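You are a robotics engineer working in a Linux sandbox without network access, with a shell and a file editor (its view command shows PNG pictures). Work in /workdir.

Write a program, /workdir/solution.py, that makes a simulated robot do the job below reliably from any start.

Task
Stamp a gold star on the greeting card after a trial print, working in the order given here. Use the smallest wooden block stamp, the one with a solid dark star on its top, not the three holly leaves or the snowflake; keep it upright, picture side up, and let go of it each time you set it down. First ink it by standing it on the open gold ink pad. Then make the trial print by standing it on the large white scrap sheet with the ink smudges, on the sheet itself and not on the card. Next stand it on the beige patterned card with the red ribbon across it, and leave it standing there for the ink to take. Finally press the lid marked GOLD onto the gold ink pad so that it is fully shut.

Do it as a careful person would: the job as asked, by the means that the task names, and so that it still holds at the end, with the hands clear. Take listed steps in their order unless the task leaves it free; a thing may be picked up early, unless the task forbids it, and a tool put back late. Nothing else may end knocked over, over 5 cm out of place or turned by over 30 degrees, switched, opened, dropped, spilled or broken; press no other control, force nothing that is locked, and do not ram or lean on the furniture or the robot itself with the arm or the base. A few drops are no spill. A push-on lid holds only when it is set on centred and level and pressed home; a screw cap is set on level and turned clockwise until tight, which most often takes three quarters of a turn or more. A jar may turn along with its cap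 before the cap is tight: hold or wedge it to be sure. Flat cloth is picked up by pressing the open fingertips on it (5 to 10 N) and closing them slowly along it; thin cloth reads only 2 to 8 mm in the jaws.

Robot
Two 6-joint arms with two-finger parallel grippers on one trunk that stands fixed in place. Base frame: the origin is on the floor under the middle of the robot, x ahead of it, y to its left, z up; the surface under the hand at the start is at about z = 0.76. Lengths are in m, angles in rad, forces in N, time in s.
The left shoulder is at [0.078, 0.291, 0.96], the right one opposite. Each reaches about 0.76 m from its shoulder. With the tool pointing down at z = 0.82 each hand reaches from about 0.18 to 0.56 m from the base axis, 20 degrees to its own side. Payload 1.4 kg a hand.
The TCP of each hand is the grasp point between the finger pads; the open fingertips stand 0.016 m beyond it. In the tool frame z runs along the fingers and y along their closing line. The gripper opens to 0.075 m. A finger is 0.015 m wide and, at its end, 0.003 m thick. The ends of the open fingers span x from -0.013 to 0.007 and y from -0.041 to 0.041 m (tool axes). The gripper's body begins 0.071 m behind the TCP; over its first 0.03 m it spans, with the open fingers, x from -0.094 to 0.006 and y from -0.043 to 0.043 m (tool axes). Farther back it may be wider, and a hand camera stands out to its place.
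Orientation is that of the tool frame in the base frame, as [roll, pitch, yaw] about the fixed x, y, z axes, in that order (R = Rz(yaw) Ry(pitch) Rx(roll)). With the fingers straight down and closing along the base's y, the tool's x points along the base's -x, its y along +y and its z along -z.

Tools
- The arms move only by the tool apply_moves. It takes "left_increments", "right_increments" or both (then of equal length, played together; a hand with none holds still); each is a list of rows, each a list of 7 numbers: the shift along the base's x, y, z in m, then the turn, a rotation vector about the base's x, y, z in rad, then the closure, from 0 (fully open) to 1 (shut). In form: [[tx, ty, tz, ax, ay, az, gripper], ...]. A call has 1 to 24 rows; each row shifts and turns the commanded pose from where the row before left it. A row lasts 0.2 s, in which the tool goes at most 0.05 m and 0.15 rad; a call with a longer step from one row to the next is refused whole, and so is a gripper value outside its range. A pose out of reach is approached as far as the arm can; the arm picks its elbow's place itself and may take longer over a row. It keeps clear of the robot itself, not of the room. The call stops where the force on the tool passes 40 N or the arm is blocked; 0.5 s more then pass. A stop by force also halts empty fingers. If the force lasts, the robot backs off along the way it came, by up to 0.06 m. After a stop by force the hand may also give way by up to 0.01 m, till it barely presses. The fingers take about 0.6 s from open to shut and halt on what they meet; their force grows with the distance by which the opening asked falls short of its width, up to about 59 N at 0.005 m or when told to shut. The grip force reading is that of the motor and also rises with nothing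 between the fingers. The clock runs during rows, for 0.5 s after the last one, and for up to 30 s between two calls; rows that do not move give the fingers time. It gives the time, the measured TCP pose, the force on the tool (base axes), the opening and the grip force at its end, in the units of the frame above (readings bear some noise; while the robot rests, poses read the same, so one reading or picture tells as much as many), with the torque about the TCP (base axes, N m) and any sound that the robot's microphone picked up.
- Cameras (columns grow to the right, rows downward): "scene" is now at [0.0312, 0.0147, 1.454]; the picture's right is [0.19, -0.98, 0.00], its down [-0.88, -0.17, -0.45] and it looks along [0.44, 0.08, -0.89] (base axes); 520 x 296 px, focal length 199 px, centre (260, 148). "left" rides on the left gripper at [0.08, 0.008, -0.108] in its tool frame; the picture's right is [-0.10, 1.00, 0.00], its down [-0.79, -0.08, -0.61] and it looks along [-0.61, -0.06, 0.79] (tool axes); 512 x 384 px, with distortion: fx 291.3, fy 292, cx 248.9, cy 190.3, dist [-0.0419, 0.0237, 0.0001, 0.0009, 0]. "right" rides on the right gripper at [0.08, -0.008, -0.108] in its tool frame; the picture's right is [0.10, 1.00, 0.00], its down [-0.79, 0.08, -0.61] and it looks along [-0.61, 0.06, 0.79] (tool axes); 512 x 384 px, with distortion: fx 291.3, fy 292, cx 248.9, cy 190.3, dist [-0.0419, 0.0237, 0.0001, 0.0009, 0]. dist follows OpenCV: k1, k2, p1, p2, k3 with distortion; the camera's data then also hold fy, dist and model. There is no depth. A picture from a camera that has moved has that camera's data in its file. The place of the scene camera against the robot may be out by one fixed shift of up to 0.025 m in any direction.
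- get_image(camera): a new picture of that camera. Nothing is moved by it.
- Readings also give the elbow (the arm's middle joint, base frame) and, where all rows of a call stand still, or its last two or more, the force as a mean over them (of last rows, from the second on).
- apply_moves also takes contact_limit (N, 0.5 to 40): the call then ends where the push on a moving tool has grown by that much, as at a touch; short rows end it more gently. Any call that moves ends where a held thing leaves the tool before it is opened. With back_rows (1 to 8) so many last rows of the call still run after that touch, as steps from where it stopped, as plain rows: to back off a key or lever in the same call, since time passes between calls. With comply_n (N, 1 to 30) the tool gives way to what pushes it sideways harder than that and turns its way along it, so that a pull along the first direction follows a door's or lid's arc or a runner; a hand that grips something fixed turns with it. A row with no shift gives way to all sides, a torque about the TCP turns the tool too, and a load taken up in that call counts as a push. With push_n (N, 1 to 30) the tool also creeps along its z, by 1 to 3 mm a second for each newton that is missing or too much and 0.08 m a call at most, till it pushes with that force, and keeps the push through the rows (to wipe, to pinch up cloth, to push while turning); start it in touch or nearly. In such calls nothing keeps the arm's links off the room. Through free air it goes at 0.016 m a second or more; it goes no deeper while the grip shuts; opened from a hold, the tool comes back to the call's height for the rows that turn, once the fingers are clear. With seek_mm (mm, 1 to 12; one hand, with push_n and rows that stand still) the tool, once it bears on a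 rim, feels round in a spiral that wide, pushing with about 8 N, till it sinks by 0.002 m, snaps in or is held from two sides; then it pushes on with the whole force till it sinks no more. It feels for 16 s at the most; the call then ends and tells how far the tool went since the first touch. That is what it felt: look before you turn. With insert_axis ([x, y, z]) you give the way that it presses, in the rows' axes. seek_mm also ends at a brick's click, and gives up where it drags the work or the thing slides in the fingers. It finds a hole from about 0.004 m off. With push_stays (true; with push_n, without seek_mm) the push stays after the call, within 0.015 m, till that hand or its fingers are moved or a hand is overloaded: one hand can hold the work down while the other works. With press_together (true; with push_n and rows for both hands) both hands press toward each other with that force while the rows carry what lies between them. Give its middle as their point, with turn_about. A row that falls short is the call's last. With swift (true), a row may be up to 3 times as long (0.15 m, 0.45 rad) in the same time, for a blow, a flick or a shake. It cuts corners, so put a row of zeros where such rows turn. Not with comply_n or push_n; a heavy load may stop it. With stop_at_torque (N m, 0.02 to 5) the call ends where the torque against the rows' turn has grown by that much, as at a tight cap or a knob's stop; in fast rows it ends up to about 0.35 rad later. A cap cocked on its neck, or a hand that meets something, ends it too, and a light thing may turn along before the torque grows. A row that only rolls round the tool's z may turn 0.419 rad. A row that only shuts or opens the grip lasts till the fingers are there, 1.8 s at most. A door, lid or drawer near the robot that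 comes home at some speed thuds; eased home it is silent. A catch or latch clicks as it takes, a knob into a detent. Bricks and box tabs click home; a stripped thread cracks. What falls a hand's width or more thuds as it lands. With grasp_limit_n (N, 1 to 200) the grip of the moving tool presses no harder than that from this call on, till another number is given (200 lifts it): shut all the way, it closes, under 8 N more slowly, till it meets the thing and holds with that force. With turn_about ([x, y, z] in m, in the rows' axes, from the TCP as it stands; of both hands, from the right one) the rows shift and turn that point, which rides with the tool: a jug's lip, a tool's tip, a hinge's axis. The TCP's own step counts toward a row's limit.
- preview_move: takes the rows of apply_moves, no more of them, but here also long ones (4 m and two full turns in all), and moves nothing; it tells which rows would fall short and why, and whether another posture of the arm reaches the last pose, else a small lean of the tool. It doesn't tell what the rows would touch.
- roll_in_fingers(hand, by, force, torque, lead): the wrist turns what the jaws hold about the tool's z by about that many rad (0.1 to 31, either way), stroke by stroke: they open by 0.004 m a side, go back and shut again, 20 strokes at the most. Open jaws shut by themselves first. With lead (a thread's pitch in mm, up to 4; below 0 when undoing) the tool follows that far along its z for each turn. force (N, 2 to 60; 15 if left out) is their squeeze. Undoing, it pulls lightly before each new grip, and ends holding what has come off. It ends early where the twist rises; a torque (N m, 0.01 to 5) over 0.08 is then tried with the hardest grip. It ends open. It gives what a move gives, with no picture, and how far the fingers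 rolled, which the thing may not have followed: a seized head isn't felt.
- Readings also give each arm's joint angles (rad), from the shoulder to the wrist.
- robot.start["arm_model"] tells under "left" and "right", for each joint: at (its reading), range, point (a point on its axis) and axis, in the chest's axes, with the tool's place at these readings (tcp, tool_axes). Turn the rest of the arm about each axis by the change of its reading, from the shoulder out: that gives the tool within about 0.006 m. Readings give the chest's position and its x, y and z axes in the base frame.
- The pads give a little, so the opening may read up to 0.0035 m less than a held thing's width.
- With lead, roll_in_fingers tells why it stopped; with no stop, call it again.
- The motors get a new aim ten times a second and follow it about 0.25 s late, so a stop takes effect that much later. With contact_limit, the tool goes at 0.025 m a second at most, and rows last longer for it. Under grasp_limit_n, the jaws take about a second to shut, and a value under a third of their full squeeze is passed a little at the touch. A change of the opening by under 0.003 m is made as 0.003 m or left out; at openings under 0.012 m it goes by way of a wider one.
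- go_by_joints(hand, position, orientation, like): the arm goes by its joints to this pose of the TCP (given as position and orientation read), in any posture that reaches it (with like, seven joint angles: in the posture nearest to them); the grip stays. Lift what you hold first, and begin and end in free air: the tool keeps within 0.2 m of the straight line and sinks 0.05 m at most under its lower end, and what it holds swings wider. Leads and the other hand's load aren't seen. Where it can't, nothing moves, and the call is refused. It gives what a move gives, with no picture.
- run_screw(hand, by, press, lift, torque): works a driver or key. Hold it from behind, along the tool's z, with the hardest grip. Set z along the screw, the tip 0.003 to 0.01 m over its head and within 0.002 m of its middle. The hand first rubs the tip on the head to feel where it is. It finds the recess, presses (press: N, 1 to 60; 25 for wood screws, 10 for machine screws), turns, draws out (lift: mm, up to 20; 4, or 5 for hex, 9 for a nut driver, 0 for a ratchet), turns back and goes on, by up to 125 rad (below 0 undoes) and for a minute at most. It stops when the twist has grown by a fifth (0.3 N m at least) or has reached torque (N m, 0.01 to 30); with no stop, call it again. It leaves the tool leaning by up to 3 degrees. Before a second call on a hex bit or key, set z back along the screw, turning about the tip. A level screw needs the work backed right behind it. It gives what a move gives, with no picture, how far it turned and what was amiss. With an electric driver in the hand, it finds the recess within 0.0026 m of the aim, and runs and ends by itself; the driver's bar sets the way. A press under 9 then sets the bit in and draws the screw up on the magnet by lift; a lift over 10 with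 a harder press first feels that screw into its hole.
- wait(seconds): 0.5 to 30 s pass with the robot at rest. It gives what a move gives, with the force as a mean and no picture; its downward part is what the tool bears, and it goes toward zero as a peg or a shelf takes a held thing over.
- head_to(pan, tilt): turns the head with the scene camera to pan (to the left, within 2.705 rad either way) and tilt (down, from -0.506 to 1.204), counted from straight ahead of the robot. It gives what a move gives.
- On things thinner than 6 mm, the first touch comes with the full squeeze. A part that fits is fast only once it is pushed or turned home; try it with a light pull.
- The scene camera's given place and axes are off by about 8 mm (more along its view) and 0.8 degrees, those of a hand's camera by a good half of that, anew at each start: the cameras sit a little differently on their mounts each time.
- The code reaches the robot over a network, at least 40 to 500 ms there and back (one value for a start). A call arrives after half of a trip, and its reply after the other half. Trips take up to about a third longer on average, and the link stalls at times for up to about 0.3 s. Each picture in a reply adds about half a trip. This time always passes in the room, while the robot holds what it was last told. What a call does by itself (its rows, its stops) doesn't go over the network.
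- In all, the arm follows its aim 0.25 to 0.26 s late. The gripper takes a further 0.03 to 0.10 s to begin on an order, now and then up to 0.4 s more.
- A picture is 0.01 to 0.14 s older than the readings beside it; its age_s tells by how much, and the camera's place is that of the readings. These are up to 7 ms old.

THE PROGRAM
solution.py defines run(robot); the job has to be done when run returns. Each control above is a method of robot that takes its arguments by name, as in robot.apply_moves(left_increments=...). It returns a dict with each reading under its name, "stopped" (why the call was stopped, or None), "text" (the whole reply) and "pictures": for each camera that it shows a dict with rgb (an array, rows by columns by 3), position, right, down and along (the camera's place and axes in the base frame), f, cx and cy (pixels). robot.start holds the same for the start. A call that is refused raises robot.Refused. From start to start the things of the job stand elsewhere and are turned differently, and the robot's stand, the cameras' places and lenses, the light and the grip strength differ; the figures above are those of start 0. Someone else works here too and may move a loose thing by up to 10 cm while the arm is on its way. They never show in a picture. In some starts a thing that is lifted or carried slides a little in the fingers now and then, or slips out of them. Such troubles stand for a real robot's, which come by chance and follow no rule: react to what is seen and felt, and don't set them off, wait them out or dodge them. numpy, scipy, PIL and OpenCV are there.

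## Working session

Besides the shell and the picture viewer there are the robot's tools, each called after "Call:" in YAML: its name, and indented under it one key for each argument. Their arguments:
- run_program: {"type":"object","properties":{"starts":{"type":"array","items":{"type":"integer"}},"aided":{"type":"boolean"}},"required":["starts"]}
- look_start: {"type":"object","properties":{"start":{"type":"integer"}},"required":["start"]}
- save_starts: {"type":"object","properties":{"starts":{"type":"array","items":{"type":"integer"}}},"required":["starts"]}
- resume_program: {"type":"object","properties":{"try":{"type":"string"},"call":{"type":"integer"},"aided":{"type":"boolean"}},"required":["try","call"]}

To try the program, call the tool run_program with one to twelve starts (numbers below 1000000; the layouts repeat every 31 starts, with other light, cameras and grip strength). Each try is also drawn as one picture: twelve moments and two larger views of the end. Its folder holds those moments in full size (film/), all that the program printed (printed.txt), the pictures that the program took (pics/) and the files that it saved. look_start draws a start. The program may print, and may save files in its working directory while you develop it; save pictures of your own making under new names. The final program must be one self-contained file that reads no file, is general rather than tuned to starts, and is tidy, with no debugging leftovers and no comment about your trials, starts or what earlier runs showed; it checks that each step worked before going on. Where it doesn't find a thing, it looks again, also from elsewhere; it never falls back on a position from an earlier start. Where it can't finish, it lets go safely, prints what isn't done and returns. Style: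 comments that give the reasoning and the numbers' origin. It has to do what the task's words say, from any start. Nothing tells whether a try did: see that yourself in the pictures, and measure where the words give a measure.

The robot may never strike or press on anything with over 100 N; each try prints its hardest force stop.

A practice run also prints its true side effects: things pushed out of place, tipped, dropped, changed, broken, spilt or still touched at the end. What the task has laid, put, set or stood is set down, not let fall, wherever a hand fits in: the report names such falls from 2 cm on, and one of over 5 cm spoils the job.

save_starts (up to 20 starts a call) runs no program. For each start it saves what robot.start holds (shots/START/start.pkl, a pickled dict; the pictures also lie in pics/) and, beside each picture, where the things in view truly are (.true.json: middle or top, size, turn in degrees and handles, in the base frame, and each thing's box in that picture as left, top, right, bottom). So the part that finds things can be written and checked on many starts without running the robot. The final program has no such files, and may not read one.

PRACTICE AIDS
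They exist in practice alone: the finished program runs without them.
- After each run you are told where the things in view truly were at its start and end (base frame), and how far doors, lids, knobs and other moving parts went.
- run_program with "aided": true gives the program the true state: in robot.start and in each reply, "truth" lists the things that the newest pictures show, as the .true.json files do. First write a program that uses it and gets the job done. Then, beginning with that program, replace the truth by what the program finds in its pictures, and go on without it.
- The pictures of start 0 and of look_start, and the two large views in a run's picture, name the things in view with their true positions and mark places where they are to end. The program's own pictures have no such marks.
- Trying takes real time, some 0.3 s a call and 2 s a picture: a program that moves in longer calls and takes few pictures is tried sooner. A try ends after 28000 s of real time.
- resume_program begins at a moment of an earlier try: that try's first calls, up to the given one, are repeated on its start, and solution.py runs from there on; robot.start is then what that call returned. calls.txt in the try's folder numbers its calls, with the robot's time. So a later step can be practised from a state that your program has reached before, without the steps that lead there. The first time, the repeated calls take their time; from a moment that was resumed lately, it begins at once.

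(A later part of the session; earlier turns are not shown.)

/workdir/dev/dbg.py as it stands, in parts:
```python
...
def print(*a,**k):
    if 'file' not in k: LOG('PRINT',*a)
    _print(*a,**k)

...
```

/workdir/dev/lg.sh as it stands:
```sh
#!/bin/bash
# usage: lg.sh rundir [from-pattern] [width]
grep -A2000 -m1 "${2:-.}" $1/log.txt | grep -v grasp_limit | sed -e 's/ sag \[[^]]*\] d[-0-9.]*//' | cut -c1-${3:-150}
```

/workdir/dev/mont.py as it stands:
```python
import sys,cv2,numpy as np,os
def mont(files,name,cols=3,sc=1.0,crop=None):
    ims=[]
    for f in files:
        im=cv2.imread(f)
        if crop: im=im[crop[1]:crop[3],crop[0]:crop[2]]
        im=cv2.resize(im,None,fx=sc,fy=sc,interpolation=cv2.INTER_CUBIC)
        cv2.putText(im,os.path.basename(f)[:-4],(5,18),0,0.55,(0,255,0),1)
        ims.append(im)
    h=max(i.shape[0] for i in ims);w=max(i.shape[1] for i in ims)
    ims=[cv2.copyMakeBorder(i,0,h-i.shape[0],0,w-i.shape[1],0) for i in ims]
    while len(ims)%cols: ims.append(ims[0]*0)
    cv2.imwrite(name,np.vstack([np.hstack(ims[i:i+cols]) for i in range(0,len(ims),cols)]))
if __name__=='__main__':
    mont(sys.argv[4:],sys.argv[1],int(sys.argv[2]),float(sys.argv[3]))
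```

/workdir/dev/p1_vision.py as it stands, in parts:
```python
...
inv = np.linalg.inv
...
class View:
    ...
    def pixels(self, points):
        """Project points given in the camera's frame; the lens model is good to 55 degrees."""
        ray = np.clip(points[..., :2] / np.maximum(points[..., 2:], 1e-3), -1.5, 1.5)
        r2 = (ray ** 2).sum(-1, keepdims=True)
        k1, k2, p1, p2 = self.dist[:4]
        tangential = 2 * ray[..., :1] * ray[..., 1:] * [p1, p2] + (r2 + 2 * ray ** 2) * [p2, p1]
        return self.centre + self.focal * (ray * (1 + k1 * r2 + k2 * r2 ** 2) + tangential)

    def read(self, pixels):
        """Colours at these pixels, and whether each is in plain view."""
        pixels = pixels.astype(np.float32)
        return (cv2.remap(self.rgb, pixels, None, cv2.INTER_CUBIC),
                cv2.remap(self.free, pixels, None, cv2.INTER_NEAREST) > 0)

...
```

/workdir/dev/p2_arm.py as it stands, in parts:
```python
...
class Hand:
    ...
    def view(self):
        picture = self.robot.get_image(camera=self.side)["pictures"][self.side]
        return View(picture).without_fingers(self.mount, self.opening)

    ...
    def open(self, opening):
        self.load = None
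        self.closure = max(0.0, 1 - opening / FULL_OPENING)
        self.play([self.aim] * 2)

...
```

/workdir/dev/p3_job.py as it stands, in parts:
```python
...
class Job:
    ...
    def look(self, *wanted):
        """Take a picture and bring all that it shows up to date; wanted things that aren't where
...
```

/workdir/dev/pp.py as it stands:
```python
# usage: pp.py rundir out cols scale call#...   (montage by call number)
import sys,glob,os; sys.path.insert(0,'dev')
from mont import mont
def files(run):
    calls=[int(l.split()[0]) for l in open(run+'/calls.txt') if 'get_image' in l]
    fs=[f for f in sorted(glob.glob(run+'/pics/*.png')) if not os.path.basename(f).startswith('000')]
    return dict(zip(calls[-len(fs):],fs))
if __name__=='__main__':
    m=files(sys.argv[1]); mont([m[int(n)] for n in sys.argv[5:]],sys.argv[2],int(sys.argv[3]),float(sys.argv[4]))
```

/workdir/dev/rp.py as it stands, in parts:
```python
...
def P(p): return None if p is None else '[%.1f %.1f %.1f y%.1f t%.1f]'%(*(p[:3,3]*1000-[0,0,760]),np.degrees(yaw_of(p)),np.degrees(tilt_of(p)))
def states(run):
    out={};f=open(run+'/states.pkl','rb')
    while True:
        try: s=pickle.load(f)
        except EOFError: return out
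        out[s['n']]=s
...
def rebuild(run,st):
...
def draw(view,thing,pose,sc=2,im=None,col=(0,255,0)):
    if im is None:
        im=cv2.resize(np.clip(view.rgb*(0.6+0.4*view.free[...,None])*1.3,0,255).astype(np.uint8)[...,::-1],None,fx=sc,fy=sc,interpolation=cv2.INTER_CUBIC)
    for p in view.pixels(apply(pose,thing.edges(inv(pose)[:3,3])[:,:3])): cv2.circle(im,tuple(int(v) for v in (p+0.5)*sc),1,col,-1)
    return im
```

Call:
run_program:
  starts: [5,8,9,15,22,24]
  aided: true

```text
start 5: the program ran to its end; ended at 139 s after 79 calls; force stops 0; side effects: none; picture: runs/026_start5/film.png
truly, at the start (base frame, m): star stamp middle [0.338, -0.103, 0.772], turned -77.0 degrees; gold ink pad middle [0.441, -0.052, 0.768], turned -113.0 degrees; scrap card sheet middle [0.354, 0.196, 0.76], turned 88.0 degrees; acetate card front middle [0.355, 0.231, 0.761], turned 43.0 degrees; gold ink pad lid middle [0.32, -0.02, 0.766], turned 90.0 degrees; red ink pad lid middle [0.285, -0.27, 0.773], turned 92.0 degrees; red ink pad middle [0.285, -0.27, 0.768], turned 92.0 degrees; stamping platform lid middle [0.52, -0.24, 0.78], turned to -0.2 degrees (shut 0.0, open 115.0); snowflake stamp middle [0.565, -0.1, 0.772], turned 102.0 degrees; greeting cling stamp middle [0.525, -0.24, 0.775], turned 90.0 degrees; stamping platform middle [0.52, -0.24, 0.772], turned 90.0 degrees; square stamp block middle [0.56, -0.015, 0.766], turned 81.0 degrees; brown ink pad lid middle [0.3, -0.365, 0.773], turned 178.0 degrees; brown ink pad middle [0.3, -0.365, 0.768], turned 178.0 degrees; holly stamp middle [0.54, 0.08, 0.772], turned 90.0 degrees; gold border sticker middle [0.497, 0.234, 0.761], turned 108.0 degrees
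truly, at the end (base frame, m): star stamp middle [0.284, 0.1, 0.773], turned -29.0 degrees; gold ink pad middle [0.441, -0.051, 0.768], turned -113.0 degrees; scrap card sheet middle [0.354, 0.196, 0.76], turned 88.0 degrees; acetate card front middle [0.355, 0.231, 0.761], turned 43.0 degrees; red ink pad lid middle [0.285, -0.27, 0.773], turned 92.0 degrees; red ink pad middle [0.285, -0.27, 0.768], turned 92.0 degrees; brown ink pad lid middle [0.3, -0.365, 0.773], turned 178.0 degrees; brown ink pad middle [0.3, -0.365, 0.768], turned 178.0 degrees; embossing machine crank middle [0.475, -0.406, 0.906], turned to 0.0 degrees (shut 0.0, open 360.0); navy eraser block middle [0.307, 0.42, 0.77], turned 76.0 degrees; white foam tape roll middle [0.336, 0.431, 0.782], turned 77.0 degrees; clear plastic tray middle [0.38, 0.437, 0.775], turned 76.0 degrees; grey sanding block middle [0.419, 0.42, 0.78], turned 78.0 degrees; black foam stamping mat middle [0.395, 0.435, 0.77], turned 77.0 degrees; pearl sticker sheet middle [0.501, 0.307, 0.76], turned 80.0 degrees; stamping platform lid middle [0.52, -0.24, 0.78], turned to -0.2 degrees (shut 0.0, open 115.0)
truly, parts that move: stamping platform lid turns from 0 (shut) to 115 (open) degrees: -0.2 at the start, -0.2 to -0.2 on the way, -0.2 at the end; embossing machine crank turns from 0 (shut) to 360 (open) degrees: 0 at the start, 0 to 0 on the way, 0 at the end
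Beginning again: the right arm fell short: out of reach.
Beginning again: the right arm fell short: out of reach.
Beginning again: the right arm fell short: out of reach.
Beginning again: the right arm fell short: out of reach.
Beginning again: the right arm fell short: out of reach.
Beginning again: the right arm fell short: out of reach.
Beginning again: the right arm fell short: out of reach.
Beginning again: the right arm fell short: out of reach.
Giving up, as it went wrong too often. Not done: stamp the card, shut the ink pad, see that the stamp is still on the card.

start 8: the program ran to its end; ended at 342 s after 189 calls; force stops 0; side effects: none; picture: runs/026_start8/film.png
truly, at the start (base frame, m): star stamp middle [0.603, -0.165, 0.772], turned -88.0 degrees; gold ink pad middle [0.52, -0.062, 0.768], turned 93.0 degrees; scrap card sheet middle [0.454, 0.146, 0.76], turned 88.0 degrees; acetate card front middle [0.455, 0.181, 0.761], turned 43.0 degrees; gold ink pad lid middle [0.42, -0.07, 0.766], turned 90.0 degrees; red ink pad lid middle [0.385, -0.32, 0.773], turned 92.0 degrees; red ink pad middle [0.385, -0.32, 0.768], turned 92.0 degrees; navy eraser block middle [0.407, 0.37, 0.77], turned 76.0 degrees; white foam tape roll middle [0.436, 0.381, 0.782], turned 77.0 degrees; clear plastic tray middle [0.48, 0.387, 0.775], turned 76.0 degrees; brown ink pad lid middle [0.4, -0.415, 0.773], turned 178.0 degrees; grey sanding block middle [0.519, 0.37, 0.78], turned 78.0 degrees; gold border sticker middle [0.597, 0.184, 0.761], turned 108.0 degrees; black foam stamping mat middle [0.495, 0.385, 0.77], turned 77.0 degrees; brown ink pad middle [0.4, -0.415, 0.768], turned 178.0 degrees; gem sticker sheet middle [0.615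, 0.188, 0.76], turned 108.0 degrees
truly, at the end (base frame, m): star stamp middle [0.453, 0.181, 0.773], turned -20.0 degrees; gold ink pad middle [0.517, -0.062, 0.768], turned 93.0 degrees; scrap card sheet middle [0.453, 0.145, 0.76], turned 88.0 degrees; acetate card front middle [0.454, 0.181, 0.761], turned 43.0 degrees; red ink pad lid middle [0.385, -0.32, 0.773], turned 92.0 degrees; red ink pad middle [0.385, -0.32, 0.768], turned 92.0 degrees; navy eraser block middle [0.407, 0.37, 0.77], turned 76.0 degrees; brown ink pad lid middle [0.4, -0.415, 0.773], turned 178.0 degrees; brown ink pad middle [0.4, -0.415, 0.768], turned 178.0 degrees; white foam tape roll middle [0.436, 0.381, 0.782], turned 77.0 degrees; clear plastic tray middle [0.48, 0.387, 0.775], turned 76.0 degrees; black foam stamping mat middle [0.495, 0.385, 0.77], turned 77.0 degrees; grey sanding block middle [0.519, 0.37, 0.78], turned 78.0 degrees; embossing machine crank middle [0.575, -0.456, 0.906], turned to 0.0 degrees (shut 0.0, open 360.0); seal press lever middle [0.448, 0.605, 0.83], turned to 24.0 degrees (shut 24.0, open 0.0); gold ink pad lid middle [0.517, -0.062, 0.775], turned 93.0 degrees
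truly, parts that move: embossing machine crank turns from 0 (shut) to 360 (open) degrees: 0 at the start, 0 to 0 on the way, 0 at the end; seal press lever turns from 24 (shut) to 0 (open) degrees: 24 at the start, 24 to 24 on the way, 24 at the end; stamping platform lid turns from 0 (shut) to 115 (open) degrees: -0.2 at the start, -0.2 to -0.2 on the way, -0.2 at the end
Beginning again: the star stamp is no longer where it was.
Done: the stamp stands on the card and the ink pad is shut.

start 9: the program ran to its end; ended at 321 s after 160 calls; force stops 0; side effects: none; picture: runs/026_start9/film.png
truly, at the start (base frame, m): star stamp middle [0.434, -0.221, 0.772], turned 25.0 degrees; gold ink pad middle [0.43, -0.12, 0.768], turned 90.0 degrees; scrap card sheet middle [0.354, 0.096, 0.76], turned 88.0 degrees; acetate card front middle [0.355, 0.131, 0.761], turned 43.0 degrees; brown ink pad lid middle [0.3, -0.465, 0.773], turned 178.0 degrees; brown ink pad middle [0.3, -0.465, 0.768], turned 178.0 degrees; red ink pad lid middle [0.285, -0.37, 0.773], turned 92.0 degrees; red ink pad middle [0.285, -0.37, 0.768], turned 92.0 degrees; embossing machine crank middle [0.475, -0.506, 0.906], turned to 0.0 degrees (shut 0.0, open 360.0); gold ink pad lid middle [0.32, -0.12, 0.766], turned 90.0 degrees; embossing machine roller middle [0.475, -0.645, 0.824], turned to 0.0 degrees (shut 0.0, open 360.0); embossing machine middle [0.475, -0.645, 0.849], turned 90.0 degrees; gold border sticker middle [0.497, 0.134, 0.761], turned 108.0 degrees; navy eraser block middle [0.307, 0.32, 0.77], turned 76.0 degrees; white foam tape roll middle [0.336, 0.331, 0.782], turned 77.0 degrees; gem sticker sheet middle [0.515, 0.138, 0.76], turned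 108.0 degrees
truly, at the end (base frame, m): star stamp middle [0.355, 0.131, 0.773], turned 62.0 degrees; gold ink pad middle [0.43, -0.122, 0.768], turned 90.0 degrees; scrap card sheet middle [0.354, 0.096, 0.76], turned 88.0 degrees; acetate card front middle [0.355, 0.131, 0.761], turned 43.0 degrees; white foam tape roll middle [0.336, 0.331, 0.782], turned 77.0 degrees; red ink pad lid middle [0.285, -0.37, 0.773], turned 92.0 degrees; red ink pad middle [0.285, -0.37, 0.768], turned 92.0 degrees; clear plastic tray middle [0.38, 0.337, 0.775], turned 76.0 degrees; black foam stamping mat middle [0.395, 0.335, 0.77], turned 77.0 degrees; grey sanding block middle [0.419, 0.32, 0.78], turned 78.0 degrees; brown ink pad lid middle [0.3, -0.465, 0.773], turned 178.0 degrees; brown ink pad middle [0.3, -0.465, 0.768], turned 178.0 degrees; embossing machine crank middle [0.475, -0.506, 0.906], turned to 0.0 degrees (shut 0.0, open 360.0); seal press lever middle [0.348, 0.555, 0.83], turned to 24.0 degrees (shut 24.0, open 0.0); gold ink pad lid middle [0.43, -0.122, 0.773], turned 91.0 degrees; stamping platform lid middle [0.52, -0.34, 0.78], turned to -0.2 degrees (shut 0.0, open 115.0)
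truly, parts that move: embossing machine crank turns from 0 (shut) to 360 (open) degrees: 0 at the start, 0 to 0 on the way, 0 at the end; embossing machine roller turns from 0 (shut) to 360 (open) degrees: 0 at the start, 0 to 0 on the way, 0 at the end; stamping platform lid turns from 0 (shut) to 115 (open) degrees: -0.2 at the start, -0.2 to -0.2 on the way, -0.2 at the end; seal press lever turns from 24 (shut) to 0 (open) degrees: 24 at the start, 24 to 24 on the way, 24 at the end
Done: the stamp stands on the card and the ink pad is shut.

start 15: the program ran to its end; ended at 380 s after 181 calls; force stops 0; side effects: none; picture: runs/026_start15/film.png
truly, at the start (base frame, m): star stamp middle [0.577, -0.158, 0.772], turned -114.0 degrees; gold ink pad middle [0.557, -0.079, 0.768], turned -3.0 degrees; scrap card sheet middle [0.454, 0.146, 0.76], turned 88.0 degrees; acetate card front middle [0.455, 0.181, 0.761], turned 43.0 degrees; brown ink pad lid middle [0.4, -0.415, 0.773], turned 178.0 degrees; brown ink pad middle [0.4, -0.415, 0.768], turned 178.0 degrees; embossing machine crank middle [0.575, -0.456, 0.906], turned to 0.0 degrees (shut 0.0, open 360.0); red ink pad lid middle [0.385, -0.32, 0.773], turned 92.0 degrees; red ink pad middle [0.385, -0.32, 0.768], turned 92.0 degrees; embossing machine roller middle [0.575, -0.595, 0.824], turned to 0.0 degrees (shut 0.0, open 360.0); embossing machine middle [0.575, -0.595, 0.849], turned 90.0 degrees; navy eraser block middle [0.407, 0.37, 0.77], turned 76.0 degrees; white foam tape roll middle [0.436, 0.381, 0.782], turned 77.0 degrees; gold ink pad lid middle [0.42, -0.07, 0.766], turned 90.0 degrees; clear plastic tray middle [0.48, 0.387, 0.775], turned 76.0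 degrees; grey sanding block middle [0.519, 0.37, 0.78], turned 78.0 degrees
truly, at the end (base frame, m): star stamp middle [0.455, 0.18, 0.773], turned -18.0 degrees; gold ink pad middle [0.555, -0.078, 0.768], turned -3.0 degrees; scrap card sheet middle [0.453, 0.145, 0.76], turned 88.0 degrees; acetate card front middle [0.455, 0.181, 0.761], turned 43.0 degrees; red ink pad lid middle [0.385, -0.32, 0.773], turned 92.0 degrees; red ink pad middle [0.385, -0.32, 0.768], turned 92.0 degrees; brown ink pad lid middle [0.4, -0.415, 0.773], turned 178.0 degrees; white foam tape roll middle [0.436, 0.381, 0.782], turned 77.0 degrees; brown ink pad middle [0.4, -0.415, 0.768], turned 178.0 degrees; clear plastic tray middle [0.48, 0.387, 0.775], turned 76.0 degrees; black foam stamping mat middle [0.495, 0.385, 0.77], turned 77.0 degrees; grey sanding block middle [0.519, 0.37, 0.78], turned 78.0 degrees; embossing machine crank middle [0.575, -0.456, 0.906], turned to 0.0 degrees (shut 0.0, open 360.0); seal press lever middle [0.448, 0.605, 0.83], turned to 24.0 degrees (shut 24.0, open 0.0); pearl sticker sheet middle [0.6, 0.257, 0.76], turned 80.0 degrees; stamping platform lid middle [0.62, -0.29, 0.78], turned to -0.2 degrees (shut 0.0, open 115.0)
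truly, parts that move: embossing machine crank turns from 0 (shut) to 360 (open) degrees: 0 at the start, 0 to 0 on the way, 0 at the end; embossing machine roller turns from 0 (shut) to 360 (open) degrees: 0 at the start, 0 to 0 on the way, 0 at the end; seal press lever turns from 24 (shut) to 0 (open) degrees: 24 at the start, 24 to 24 on the way, 24 at the end; stamping platform lid turns from 0 (shut) to 115 (open) degrees: -0.2 at the start, -0.2 to -0.2 on the way, -0.2 at the end
Done: the stamp stands on the card and the ink pad is shut.

start 22: the program ran to its end; ended at 352 s after 170 calls; force stops 0; side effects: none; picture: runs/026_start22/film.png
truly, at the start (base frame, m): star stamp middle [0.495, -0.173, 0.772], turned 3.0 degrees; gold ink pad middle [0.554, -0.061, 0.768], turned -140.0 degrees; scrap card sheet middle [0.454, 0.146, 0.76], turned 88.0 degrees; acetate card front middle [0.455, 0.181, 0.761], turned 43.0 degrees; brown ink pad lid middle [0.4, -0.415, 0.773], turned 178.0 degrees; brown ink pad middle [0.4, -0.415, 0.768], turned 178.0 degrees; navy eraser block middle [0.407, 0.37, 0.77], turned 76.0 degrees; white foam tape roll middle [0.436, 0.381, 0.782], turned 77.0 degrees; red ink pad lid middle [0.385, -0.32, 0.773], turned 92.0 degrees; red ink pad middle [0.385, -0.32, 0.768], turned 92.0 degrees; gold ink pad lid middle [0.42, -0.07, 0.766], turned 90.0 degrees; gold border sticker middle [0.597, 0.184, 0.761], turned 108.0 degrees; grey sanding block middle [0.519, 0.37, 0.78], turned 78.0 degrees; clear plastic tray middle [0.48, 0.387, 0.775], turned 76.0 degrees; black foam stamping mat middle [0.495, 0.385, 0.77], turned 77.0 degrees; gem sticker sheet middle [0.615, 0.188, 0.76], turned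 108.0 degrees
truly, at the end (base frame, m): star stamp middle [0.455, 0.181, 0.773], turned 72.0 degrees; gold ink pad middle [0.554, -0.062, 0.768], turned -140.0 degrees; scrap card sheet middle [0.455, 0.147, 0.76], turned 88.0 degrees; acetate card front middle [0.455, 0.182, 0.761], turned 43.0 degrees; red ink pad lid middle [0.385, -0.32, 0.773], turned 92.0 degrees; red ink pad middle [0.385, -0.32, 0.768], turned 92.0 degrees; brown ink pad lid middle [0.4, -0.415, 0.773], turned 178.0 degrees; white foam tape roll middle [0.436, 0.381, 0.782], turned 77.0 degrees; brown ink pad middle [0.4, -0.415, 0.768], turned 178.0 degrees; clear plastic tray middle [0.48, 0.387, 0.775], turned 76.0 degrees; black foam stamping mat middle [0.495, 0.385, 0.77], turned 77.0 degrees; grey sanding block middle [0.519, 0.37, 0.78], turned 78.0 degrees; embossing machine crank middle [0.575, -0.456, 0.906], turned to 0.0 degrees (shut 0.0, open 360.0); seal press lever middle [0.448, 0.605, 0.83], turned to 24.0 degrees (shut 24.0, open 0.0); pearl sticker sheet middle [0.601, 0.258, 0.76], turned 80.0 degrees; stamping platform lid middle [0.62, -0.29, 0.78], turned to -0.2 degrees (shut 0.0, open 115.0)
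truly, parts that move: embossing machine crank turns from 0 (shut) to 360 (open) degrees: 0 at the start, 0 to 0 on the way, 0 at the end; seal press lever turns from 24 (shut) to 0 (open) degrees: 24 at the start, 24 to 24 on the way, 24 at the end; stamping platform lid turns from 0 (shut) to 115 (open) degrees: -0.2 at the start, -0.2 to -0.2 on the way, -0.2 at the end
Done: the stamp stands on the card and the ink pad is shut.

start 24: the program ran to its end; ended at 194 s after 96 calls; force stops 0; side effects: star stamp tipped; picture: runs/026_start24/film.png
truly, at the start (base frame, m): star stamp middle [0.583, -0.17, 0.772], turned -70.0 degrees; gold ink pad middle [0.506, -0.07, 0.768], turned 92.0 degrees; scrap card sheet middle [0.454, 0.146, 0.76], turned 88.0 degrees; acetate card front middle [0.455, 0.181, 0.761], turned 43.0 degrees; brown ink pad lid middle [0.4, -0.415, 0.773], turned 178.0 degrees; brown ink pad middle [0.4, -0.415, 0.768], turned 178.0 degrees; embossing machine crank middle [0.575, -0.456, 0.906], turned to 0.0 degrees (shut 0.0, open 360.0); red ink pad lid middle [0.385, -0.32, 0.773], turned 92.0 degrees; red ink pad middle [0.385, -0.32, 0.768], turned 92.0 degrees; embossing machine roller middle [0.575, -0.595, 0.824], turned to 0.0 degrees (shut 0.0, open 360.0); embossing machine middle [0.575, -0.595, 0.849], turned 90.0 degrees; navy eraser block middle [0.407, 0.37, 0.77], turned 76.0 degrees; gold ink pad lid middle [0.42, -0.07, 0.766], turned 90.0 degrees; white foam tape roll middle [0.436, 0.381, 0.782], turned 77.0 degrees; clear plastic tray middle [0.48, 0.387, 0.775], turned 76.0 degrees; grey sanding block middle [0.519, 0.37, 0.78], turned 78.0 degrees
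truly, at the end (base frame, m): star stamp middle [0.47, -0.076, 0.782], turned -67.0 degrees; gold ink pad middle [0.507, -0.07, 0.768], turned 93.0 degrees; scrap card sheet middle [0.454, 0.146, 0.76], turned 88.0 degrees; acetate card front middle [0.455, 0.181, 0.761], turned 43.0 degrees; red ink pad lid middle [0.385, -0.32, 0.773], turned 92.0 degrees; red ink pad middle [0.385, -0.32, 0.768], turned 92.0 degrees; navy eraser block middle [0.407, 0.37, 0.77], turned 76.0 degrees; white foam tape roll middle [0.436, 0.381, 0.782], turned 77.0 degrees; brown ink pad lid middle [0.4, -0.415, 0.773], turned 178.0 degrees; brown ink pad middle [0.4, -0.415, 0.768], turned 178.0 degrees; clear plastic tray middle [0.48, 0.387, 0.775], turned 76.0 degrees; black foam stamping mat middle [0.495, 0.385, 0.77], turned 77.0 degrees; grey sanding block middle [0.519, 0.37, 0.78], turned 78.0 degrees; embossing machine crank middle [0.575, -0.456, 0.906], turned to 0.0 degrees (shut 0.0, open 360.0); gold ink pad lid middle [0.416, -0.069, 0.766], turned 90.0 degrees; seal press lever middle [0.448, 0.605, 0.83], turned to 24.0 degrees (shut 24.0, open 0.0)
truly, parts that move: embossing machine crank turns from 0 (shut) to 360 (open) degrees: 0 at the start, 0 to 0 on the way, 0 at the end; embossing machine roller turns from 0 (shut) to 360 (open) degrees: 0 at the start, 0 to 0 on the way, 0 at the end; seal press lever turns from 24 (shut) to 0 (open) degrees: 24 at the start, 24 to 24 on the way, 24 at the end; stamping platform lid turns from 0 (shut) to 115 (open) degrees: -0.2 at the start, -0.2 to -0.2 on the way, -0.2 at the end
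Beginning again: the stamp doesn't stand on the gold ink pad.
Beginning again: the right arm fell short: out of reach.
Beginning again: the right arm fell short: out of reach.
Beginning again: the right arm fell short: out of reach.
Beginning again: the right arm fell short: out of reach.
Beginning again: the right arm fell short: out of reach.
Beginning again: the right arm fell short: out of reach.
Beginning again: the right arm fell short: out of reach.
Giving up, as it went wrong too often. Not done: ink the stamp, make the trial print, stamp the card, shut the ink pad, see that the stamp is still on the card.
```

```bash
cd /workdir && dev/lg.sh runs/026_start5 "STAMP ON a free" 260 | head -24; echo; dev/lg.sh runs/026_start24 . 230 | head -70
```

```text
STAMP ON a free place on the scrap sheet True rel [1.4 -1.3 0.2 y-28.0 t0.0]
DONE recover
   #69 t=123.0 {} [295.  143.1 870.5] [-3.1, -7.8, -0.6] 0.0484 ['right hand out of reach, approached as far as the arm can: row 2 (row 2: the arm would meet the other arm; short by 0.003 m and 0.017 rad)']
PRINT Beginning again: the right arm fell short: out of reach.
DONE recover
   #70 t=124.3 {} [295.  143.2 870.6] [-2.7, -6.4, -0.4] 0.0484 ['right hand out of reach, approached as far as the arm can: row 1 (row 1: the arm would meet the other arm; short by 0.01 m and 0.035 rad)']
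PRINT Beginning again: the right arm fell short: out of reach.
DONE recover
   #71 t=125.5 {} [294.9 143.3 870.6] [-2.9, -5.3, -1.0] 0.0484 ['right hand out of reach, approached as far as the arm can: row 1 (row 1: the arm would meet the other arm; short by 0.01 m and 0.035 rad)']
PRINT Beginning again: the right arm fell short: out of reach.
DONE recover
   #72 t=126.6 {} [294.9 143.4 870.6] [-2.6, -5.9, 0.6] 0.0484 ['right hand out of reach, approached as far as the arm can: row 1 (row 1: the arm would meet the other arm; short by 0.01 m and 0.035 rad)']
PRINT Beginning again: the right arm fell short: out of reach.
DONE recover
   #73 t=127.8 {} [294.9 143.4 870.5] [-2.8, -6.4, -1.2] 0.0484 ['right hand out of reach, approached as far as the arm can: row 1 (row 1: the arm would meet the other arm; short by 0.011 m and 0.035 rad)']
PRINT Beginning again: the right arm fell short: out of reach.
DONE recover
   #74 t=128.9 {} [294.9 143.5 870.5] [-2.8, -5.0, -0.1] 0.0484 ['right hand out of reach, approached as far as the arm can: row 1 (row 1: the arm would meet the other arm; short by 0.01 m and 0.035 rad)']
PRINT Beginning again: the right arm fell short: out of reach.
DONE recover
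   #75 t=130.1 {} [294.9 143.5 870.5] [-2.7, -4.9, -0.8] 0.0484 ['right hand out of reach, approached as far as the arm can: row 1 (row 1: the arm would meet the other arm; short by 0.011 m and 0.035 rad)']
PRINT Beginning again: the right arm fell short: out of reach.
DONE recover
   #76 t=131.2 {} [294.8 143.6 870.5] [-3.0, -6.2, 0.3] 0.0484 ['right hand out of reach, approached as far as the arm can: row 1 (row 1: the arm would meet the other arm; short by 0.011 m and 0.035 rad)']

DONE recover
DONE recover
 #7 r tips [ 339.9 -121.7  194. ] h33 MISS Lid [417.4 -69.4 -0.0 y93.3 t0.0] q[1.0, 1.0, 0.72, 0.68] Pad [505.5 -64.0 -3.1 y96.1 t1.4] q[0.84, 0.99, 0.55, 0.66, 0.94, 1.0] Card None q[0.34, 0.94] Stamp None q[0.0] 
 #8 r tips [ 339.9 -121.8  194. ] h33 OK Pad [507.9 -65.4 -4.6 y95.8 t1.5] q[0.87, 0.98, 0.54, 0.66, 0.94, 1.0] 
 #10 r tips [ 340.3 -118.6  191.7] h33 MISS Card None q[0.4, 0.45] Stamp None q[0.0] 
 #11 r tips [ 340.3 -118.7  191.8] h33 MISS Stamp None q[0.0] 
 #13 r tips [ 460.4 -140.1  197.6] h22 MISS Card None q[0.21, 0.47] Stamp [588.1 -171.1 -0.8 y-66.6 t0.2] q[0.99, 0.61] 
 #14 r tips [ 460.4 -140.2  198. ] h22 OK Stamp [588.1 -171.4 -1.0 y-66.5 t0.2] q[0.99, 0.61] 
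PLAN the star stamp -> the gold ink pad: right lean 0.42 take 24 set 27 fwd 0.000
 #18 r tips [ 587.8 -170.9   59.7] h24 OK Stamp [588.5 -172.4 7.0 y-66.1 t0.9] q[0.97, 0.51] 
  closed in 0.050 off [ 0.7 -1.4  8.6]
 #20 r tips [ 587.5 -172.1   39.4] h24 OK Stamp [587.1 -173.9 9.0 y-66.3 t1.4] q[0.96, 0.47] 
  closed in 0.022 off [-0.2 -1.6  2.8]
  closed in 0.000 off [ 0.5 -0.3 -0.5]
 #23 r tips [ 586.8 -174.5   17.8] h23 OK  load [587.3 -174.5 9.7 y-66.6 t2.4] hold [ 4.9 -0.2 23.6] q[0.94, 0.55]
 #26 r tips [498.3 -76.4  43.9] h27 OK Pad [508.9 -71.1 8.9 y95.5 t2.4] q[0.87, 0.68, 0.56, 0.63, 0.91, 1.0] load [498.9 -76.1 35.8 y-63.3 t0.7] hold [ 4.9 -0.1 23.6] q[0.94, 0.61]
 #28 r tips [510.8 -71.   31.7] h27 OK Pad [496.9 -76.2 0.0 y96.6 t0.0] q[0.87, 0.81, 0.61, 0.64, 0.86, 0.93] load [510.0 -70.5 48.0 y-63.1 t0.2] hold [ 5.  -0.1 23.7] q[0.95, 0.57]
 #30 r tips [499.9 -75.6  41.1] h27 OK Pad [497.5 -79.3 0.0 y96.6 t0.0] q[0.73, 0.82, 0.61, 0.64, 0.86, 0.88] load [500.4 -74.9 40.4 y-63.0 t0.2] hold [ 5.  -0.1 23.8] q[0.96, 0.55]
  closed in 0.023 off [-3.2 -4.1  5.1]
 #32 r tips [494.6 -80.9  37.4] h27 OK Pad [497.9 -79.2 0.0 y97.2 t0.0] q[0.84, 0.78, 0.61, 0.64, 0.86, 0.94] load [495.2 -80.6 27.6 y-62.9 t0.8] hold [ 5.  -0.1 23.8] q[0.96, 0.48]
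  closed in 0.014 off [2.5 1.3 0.5]
DONE set_down
   #38 t=77.5 {'seconds': 2} [489.2 -83.5 871.8] [-0.6, -0.1, -2.1] 0.0486 []
 #39 r tips [493.3 -80.4  77.5] h27 MISS Stamp [495.4 -80.8 12.9 y-62.9 t0.3] q[0.0] 
 #41 r tips [495.  -80.5 112.5] h27 MISS Card None q[0.16, 0.77] 
 #42 r tips [495.  -80.5 112.5] h27 MISS Stamp [495.4 -80.8 12.9 y-62.9 t0.3] q[0.69, 0.19] 
 #44 r tips [496.5 -80.2 183.8] h27 MISS Card None q[0.13, 0.96] 
 #45 r tips [496.5 -80.2 183.8] h27 MISS Stamp [495.4 -80.8 12.9 y-62.9 t0.3] q[0.75, 0.11] 
 #47 r tips [493.4 -80.3 144. ] h78 MISS Card None q[0.1, 0.86] 
 #48 r tips [493.4 -80.3 144. ] h78 MISS Stamp [495.4 -80.8 12.9 y-62.9 t0.3] q[0.78, 0.15] 
 #51 r tips [493.4 -82.  141.1] h-25 MISS Card None q[0.17, 0.61] 
 #52 r tips [493.4 -82.  141.1] h-25 MISS Stamp [495.4 -80.8 12.9 y-62.9 t0.3] q[0.72, 0.13] 
 #54 r tips [ 339.5 -120.4  188.3] h32 MISS Card None q[0.17, 0.5] 
 #55 r tips [ 339.5 -120.4  188.3] h32 OK Stamp [468.4 -82.2 15.5 y-50.6 t0.0] q[0.96, 0.44] 
 #56 r tips [ 339.5 -120.4  188.3] h32 OK Pad [522.6 -72.7 0.3 y97.2 t0.2] q[0.94, 0.31, 0.54, 0.66, 0.96, 1.0] 
STAMP ON the gold ink pad False rel [0.8 43.7 -0.3 y-148.3 t0.2]
PRINT Beginning again: the stamp doesn't stand on the gold ink pad.
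DONE recover
 #58 r tips [523.9 -72.3 112.3] h26 MISS Card None q[0.19, 0.53] 
 #59 r tips [523.9 -72.3 112.3] h26 MISS Pad [522.6 -72.7 0.3 y97.2 t0.2] q[0.41, 0.53] 
   #60 t=119.7 {} [502.8 -82.1 963.2] [1.4, 0.2, 0.8] 0.0486 ['right hand out of reach, approached as far as the arm can: row 4 (row 4: joint 4 at its end (1 is at the shoulder); short by 0.009 m and 0.0 rad)']
PRINT Beginning again: the right arm fell short: out of reach.
DONE recover
 #62 r tips [521.1 -73.9 106.1] h26 MISS Card None q[0.13, 0.74] 
 #63 r tips [521.1 -73.9 106.1] h26 MISS Pad [522.6 -72.7 0.3 y97.2 t0.2] q[0.42, 0.54] 
   #64 t=125.7 {} [503.5 -83.2 956.4] [2.0, 0.8, -0.4] 0.0486 ['right hand out of reach, approached as far as the arm can: row 5 (row 5: joint 4 at its end (1 is at the shoulder); short by 0.009 m and 0.0 rad)']
PRINT Beginning again: the right arm fell short: out of reach.
DONE recover
 #66 r tips [522.  -73.4 118.8] h26 MISS Card None q[0.16, 0.86] 
 #67 r tips [522.  -73.4 118.8] h26 MISS Pad [522.6 -72.7 0.3 y97.2 t0.2] q[0.59, 0.54] 
   #68 t=131.7 {} [500.8 -83.3 968. ] [-0.9, -0.2, 0.2] 0.0486 ['right hand out of reach, approached as far as the arm can: row 4 (row 4: joint 4 at its end (1 is at the shoulder); short by 0.008 m and 0.0 rad)']
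PRINT Beginning again: the right arm fell short: out of reach.
DONE recover
 #70 r tips [522.5 -73.2 106.7] h26 MISS Card None q[0.14, 0.77] 
 #71 r tips [522.5 -73.2 106.7] h26 MISS Pad [522.6 -72.7 0.3 y97.2 t0.2] q[0.26, 0.65] 
 #73 r tips [500.6 -82.8 167.7] h26 MISS Card None q[0.13, 0.84] 
 #74 r tips [500.6 -82.8 167.7] h26 MISS Pad [522.6 -72.7 0.3 y97.2 t0.2] q[0.24, 1.0] 
   #75 t=147.2 {} [499.  -87.1 937.6] [3.8, 3.5, 0.5] 0.0486 ['right hand out of reach, approached as far as the arm can: row 14 (row 14: joint 4 at its end (1 is at the shoulder); short by 0.004 m and 0.035 rad)']
PRINT Beginning again: the right arm fell short: out of reach.
DONE recover
 #77 r tips [522.  -73.3 115.9] h26 MISS Card None q[0.07, 0.5] 
 #78 r tips [522.  -73.3 115.9] h26 MISS Pad [522.6 -72.7 0.3 y97.2 t0.2] q[0.41, 0.54] 
   #79 t=155.4 {} [504.1 -82.1 972.1] [-2.9, -1.0, 0.7] 0.0486 ['right hand out of reach, approached as far as the arm can: row 4 (row 4: joint 4 at its end (1 is at the shoulder); short by 0.01 m and 0.0 rad)']
PRINT Beginning again: the right arm fell short: out of reach.
DONE recover
 #81 r tips [523.6 -72.6 103.8] h26 MISS Card None q[0.16, 0.77] 
 #82 r tips [523.6 -72.6 103.8] h26 MISS Pad [522.6 -72.7 0.3 y97.2 t0.2] q[0.67, 0.58] 
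 #84 r tips [501.4 -83.8 167.7] h26 MISS Card None q[0.17, 0.87] 
 #85 r tips [501.4 -83.8 167.7] h26 MISS Pad [522.6 -72.7 0.3 y97.2 t0.2] q[0.22, 1.0] 
   #86 t=170.0 {} [501.7 -85.3 935.5] [1.5, 0.7, 0.1] 0.0486 ['right hand out of reach, approached as far as the arm can: row 12 (row 12: joint 4 at its end (1 is at the shoulder); short by 0.002 m and 0.07 rad)']
```

```bash
cd /workdir && for s in 8 9 15 22; do echo "=== $s"; dev/lg.sh runs/026_start$s "DONE lay_lid" 170 | grep -E "TRUE|heard|DONE|PRINT|sunk" | uniq | head -30; done
```

```text
=== 8
DONE lay_lid
        TRUE lid-pad [0. 0.] dyaw 0 tilt 0 z [0.769, 0.781] pad [0.519, -0.061] 93.0
DONE pinch_lid
DONE slide_lid
        TRUE lid-pad [-1.  0.] dyaw 0 tilt 0 z [0.769, 0.781] pad [0.517, -0.061] 93.0
        TRUE lid-pad [-0.5 -0.9] dyaw 0 tilt 0 z [0.769, 0.781] pad [0.517, -0.061] 93.0
  sunk to 21.4 of 20.7
   #178 t=324.8 {} [516.2 -61.7 796.7] [4.9, 1.8, 5.4] 0.0 ['heard: snap']
DONE press_lid
DONE recover
PRINT Done: the stamp stands on the card and the ink pad is shut.
DONE recover
=== 9
DONE lay_lid
        TRUE lid-pad [0.8 3. ] dyaw 0 tilt 2 z [0.769, 0.783] pad [0.431, -0.122] 90.0
        TRUE lid-pad [0.9 3. ] dyaw 0 tilt 2 z [0.769, 0.783] pad [0.431, -0.122] 90.0
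DONE pinch_lid
DONE slide_lid
        TRUE lid-pad [0. 0.] dyaw 1 tilt 0 z [0.769, 0.781] pad [0.43, -0.122] 90.0
  sunk to 21.7 of 20.7
   #149 t=298.6 {} [ 431.3 -121.8  794. ] [-1.5, 0.8, 15.4] 0.0 ['heard: snap']
DONE press_lid
DONE recover
PRINT Done: the stamp stands on the card and the ink pad is shut.
DONE recover
=== 15
DONE lay_lid
        TRUE lid-pad [-0.3  3. ] dyaw 0 tilt 2 z [0.769, 0.783] pad [0.557, -0.08] -3.0
DONE pinch_lid
DONE slide_lid
        TRUE lid-pad [0. 0.] dyaw 0 tilt 0 z [0.769, 0.781] pad [0.557, -0.077] -3.0
   #169 t=353.4 {} [559.6 -65.6 806.2] [1.4, 1.1, 1.2] 0.0 ['heard: snap']
  sunk to 25.6 of 25.0
DONE press_lid
DONE recover
PRINT Done: the stamp stands on the card and the ink pad is shut.
DONE recover
=== 22
DONE lay_lid
        TRUE lid-pad [0. 0.] dyaw 0 tilt 0 z [0.769, 0.781] pad [0.553, -0.061] -140.0
DONE pinch_lid
DONE slide_lid
        TRUE lid-pad [0. 0.] dyaw 0 tilt 0 z [0.769, 0.781] pad [0.554, -0.062] -140.0
  sunk to 24.2 of 23.4
   #159 t=331.6 {} [550.2 -60.9 798.2] [0.9, 1.3, 5.7] 0.0 ['heard: snap']
DONE press_lid
DONE recover
PRINT Done: the stamp stands on the card and the ink pad is shut.
DONE recover
```

```bash
cd /workdir && dev/lg.sh runs/026_start22 "DONE pinch_lid" 150 | grep -v TRUE | head -14;  dev/lg.sh runs/026_start15 "DONE pinch_lid" 150 | grep -v TRUE | head -16; dev/lg.sh runs/026_start8 "DONE pinch_lid" 150 | grep -v TRUE | head -14; python3 dev/pp.py runs/026_start24 /tmp/m.png 3 1 26 28 30 32 39 42
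```

```text
DONE pinch_lid
DONE slide_lid
 #150 r tips [555.9 -57.7  55.9] h41 OK Lid [555.1 -58.0 10.2 y41.3 t0.5] q[1.0, 1.0, 0.75, 0.67] 
 #153 r tips [556.6 -58.1  66.8] h26 OK Lid [553.2 -57.9 9.2 y41.6 t0.6] q[1.0, 0.97, 0.76, 0.69] 
  closed in 0.040 off [-3.3  0.2 -3.7]
 #155 r tips [552.8 -58.8  36.7] h26 OK Lid [553.8 -57.1 9.5 y41.6 t0.6] q[1.0, 0.82, 0.77, 0.69] 
  closed in 0.016 off [1.1 1.7 2.7]
  sunk to 24.2 of 23.4
   #159 t=331.6 {} [550.2 -60.9 798.2] [0.9, 1.3, 5.7] 0.0 ['heard: snap']
DONE press_lid
DONE recover
 #165 r tips [399.6 122.2 110.5] h51 OK Card [453.1 188.9 0.0 y44.3 t0.0] q[1.0, 0.87, 0.83] 
 #166 r tips [399.6 122.2 110.6] h51 OK Stamp [454.3 189.1 1.0 y73.2 t0.0] q[0.99, 0.47] 
 #167 r tips [399.6 122.2 110.7] h51 OK Card [453.3 188.6 0.0 y44.3 t0.0] q[1.0, 0.84, 0.85] 
DONE pinch_lid
DONE slide_lid
 #159 r tips [559.5 -69.3  56.8] h-6 OK Lid [559.2 -66.8 14.3 y-6.3 t1.6] q[1.0, 1.0, 0.71, 0.66] 
 #162 r tips [560.6 -66.5  71.3] h25 OK Lid [560.0 -66.5 9.8 y-6.1 t0.6] q[1.0, 0.94, 0.77, 0.69] 
  closed in 0.040 off [-0.8 -0.  -7.9]
 #164 r tips [556.  -67.8  29.1] h25 OK Lid [558.8 -66.7 9.9 y-6.0 t0.6] q[1.0, 0.66, 0.77, 0.68] 
 #166 r tips [559.4 -66.1  38. ] h25 OK Lid [559.2 -65.9 11.4 y-6.2 t0.6] q[1.0, 0.71, 0.77, 0.69] 
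  closed in 0.016 off [-0.4  0.2  3. ]
   #169 t=353.4 {} [559.6 -65.6 806.2] [1.4, 1.1, 1.2] 0.0 ['heard: snap']
  sunk to 25.6 of 25.0
DONE press_lid
DONE recover
 #176 r tips [405.  110.9 109.8] h50 OK Card [450.8 197.1 0.0 y40.0 t0.0] q[1.0, 0.83, 0.73] 
 #177 r tips [405.  110.8 110.2] h50 OK Stamp [452.3 196.7 1.0 y-21.0 t0.0] q[0.99, 0.53] 
 #178 r tips [405.  110.8 110.4] h50 OK Card [450.9 196.5 0.0 y40.0 t0.0] q[1.0, 0.81, 0.86] 
STAMP ON the card True rel [1.1 -0.9 1.0 y-61.0 t0.0]
DONE pinch_lid
DONE slide_lid
 #170 r tips [516.1 -60.7  59.5] h91 OK Lid [514.9 -61.9 8.8 y91.0 t0.5] q[0.99, 1.0, 0.73, 0.67] 
 #173 r tips [516.5 -61.9  63.8] h28 OK Lid [516.5 -63.2 7.2 y90.8 t0.4] q[0.95, 0.94, 0.76, 0.67] 
  closed in 0.040 off [ 0.1 -1.3 -3.5]
 #175 r tips [516.  -62.1  37.1] h28 OK Lid [515.8 -63.8 7.6 y90.7 t0.7] q[0.96, 0.89, 0.75, 0.67] 
  closed in 0.016 off [-0.1 -1.7 -0.4]
  sunk to 21.4 of 20.7
   #178 t=324.8 {} [516.2 -61.7 796.7] [4.9, 1.8, 5.4] 0.0 ['heard: snap']
DONE press_lid
DONE recover
 #184 r tips [399.4 108.4 115.1] h50 OK Card [454.5 179.0 0.0 y40.8 t0.0] q[1.0, 0.89, 0.86] 
 #185 r tips [399.4 108.4 115.4] h50 OK Stamp [454.6 180.3 1.0 y-22.1 t0.0] q[0.99, 0.49] 
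 #186 r tips [399.4 108.3 115.5] h50 OK Card [454.7 178.6 0.0 y40.9 t0.0] q[1.0, 0.86, 0.85] 
```

View /tmp/m.png

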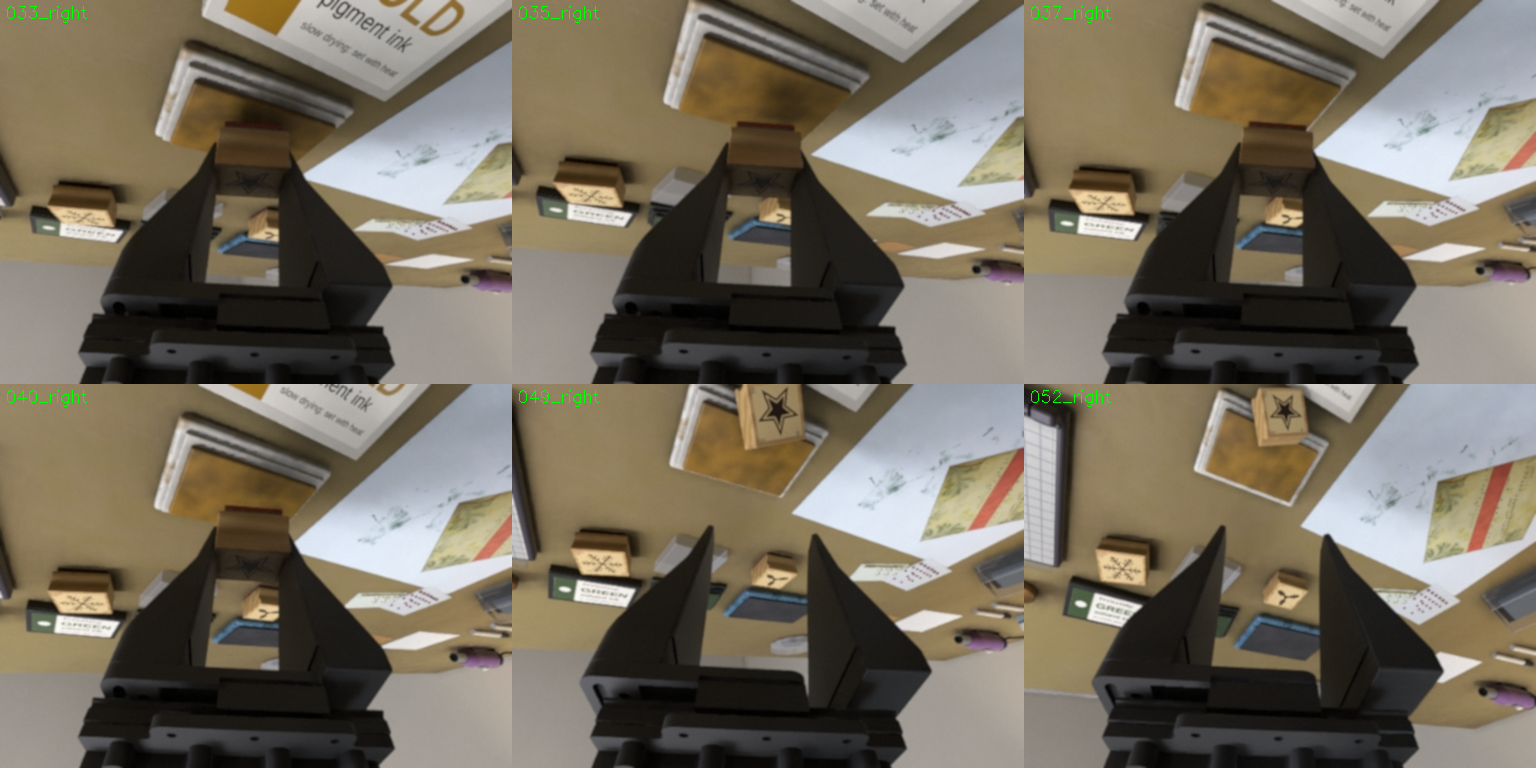

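```bash
cd /workdir && cat > /tmp/t2.py <<'E'
exec(open('/workdir/dev/rp.py').read())
run='runs/026_start24';S=states(run);ims=[]
for n in (8,26,28,32):
    st=S[n];j,w=rebuild(run,st);h=j.hand;v=h.view();cam0=h.camera
    ok=j.look(*w)
    pose=inv(h.camera)@j.pad.pose
    print(n,ok,P(j.pad.pose),P(cam0@pose),np.round(j.pad.quality,2),'sag',np.degrees(h.sag),h.drop,st['drop'],np.linalg.norm(pose[:3,3]))
    c=v.pixels(pose[:3,3]).astype(int)
    im=draw(v,j.pad,pose,4)
    x,y=np.clip(c[0]-100,0,312)*4,np.clip(c[1]-70,0,250)*4
    ims.append(im[y:y+540,x:x+800])
cv2.imwrite('/tmp/m.png',np.vstack([np.hstack(ims[:2]),np.hstack(ims[2:])]))
E
python3 /tmp/t2.py
```

```text
8 True [507.9 -65.4 -4.6 y95.8 t1.5] [508.4 -64.2 -3.9 y95.8 t1.7] [0.87 0.98 0.54 0.66 0.94 1.  ] sag [-3.26 -0.67  0.  ] -0.004870010055595064 -0.004937695689650523 0.4103268503207445
26 True [508.9 -71.1 8.9 y95.5 t2.4] [508.9 -71.1 8.9 y95.5 t2.4] [0.87 0.68 0.56 0.63 0.91 1.  ] sag [-2.88  0.96  0.  ] -0.012905549176017939 -0.012905549176017939 0.17754461590047013
28 True [496.9 -76.2 0.0 y96.6 t0.0] [492.1 -75.6 26.1 y96.5 t6.1] [0.87 0.81 0.61 0.64 0.86 0.93] sag [-6.23 -4.14  0.  ] 0.012174760656152084 -0.012905549176017939 0.152823306854576
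32 True [497.9 -79.2 0.0 y97.2 t0.0] [497.5 -79.2 -1.5 y97.2 t0.3] [0.84 0.78 0.61 0.64 0.86 0.94] sag [-7.97 -5.05  0.  ] 0.0183473309023654 0.01976835728246662 0.17261138161851708
```

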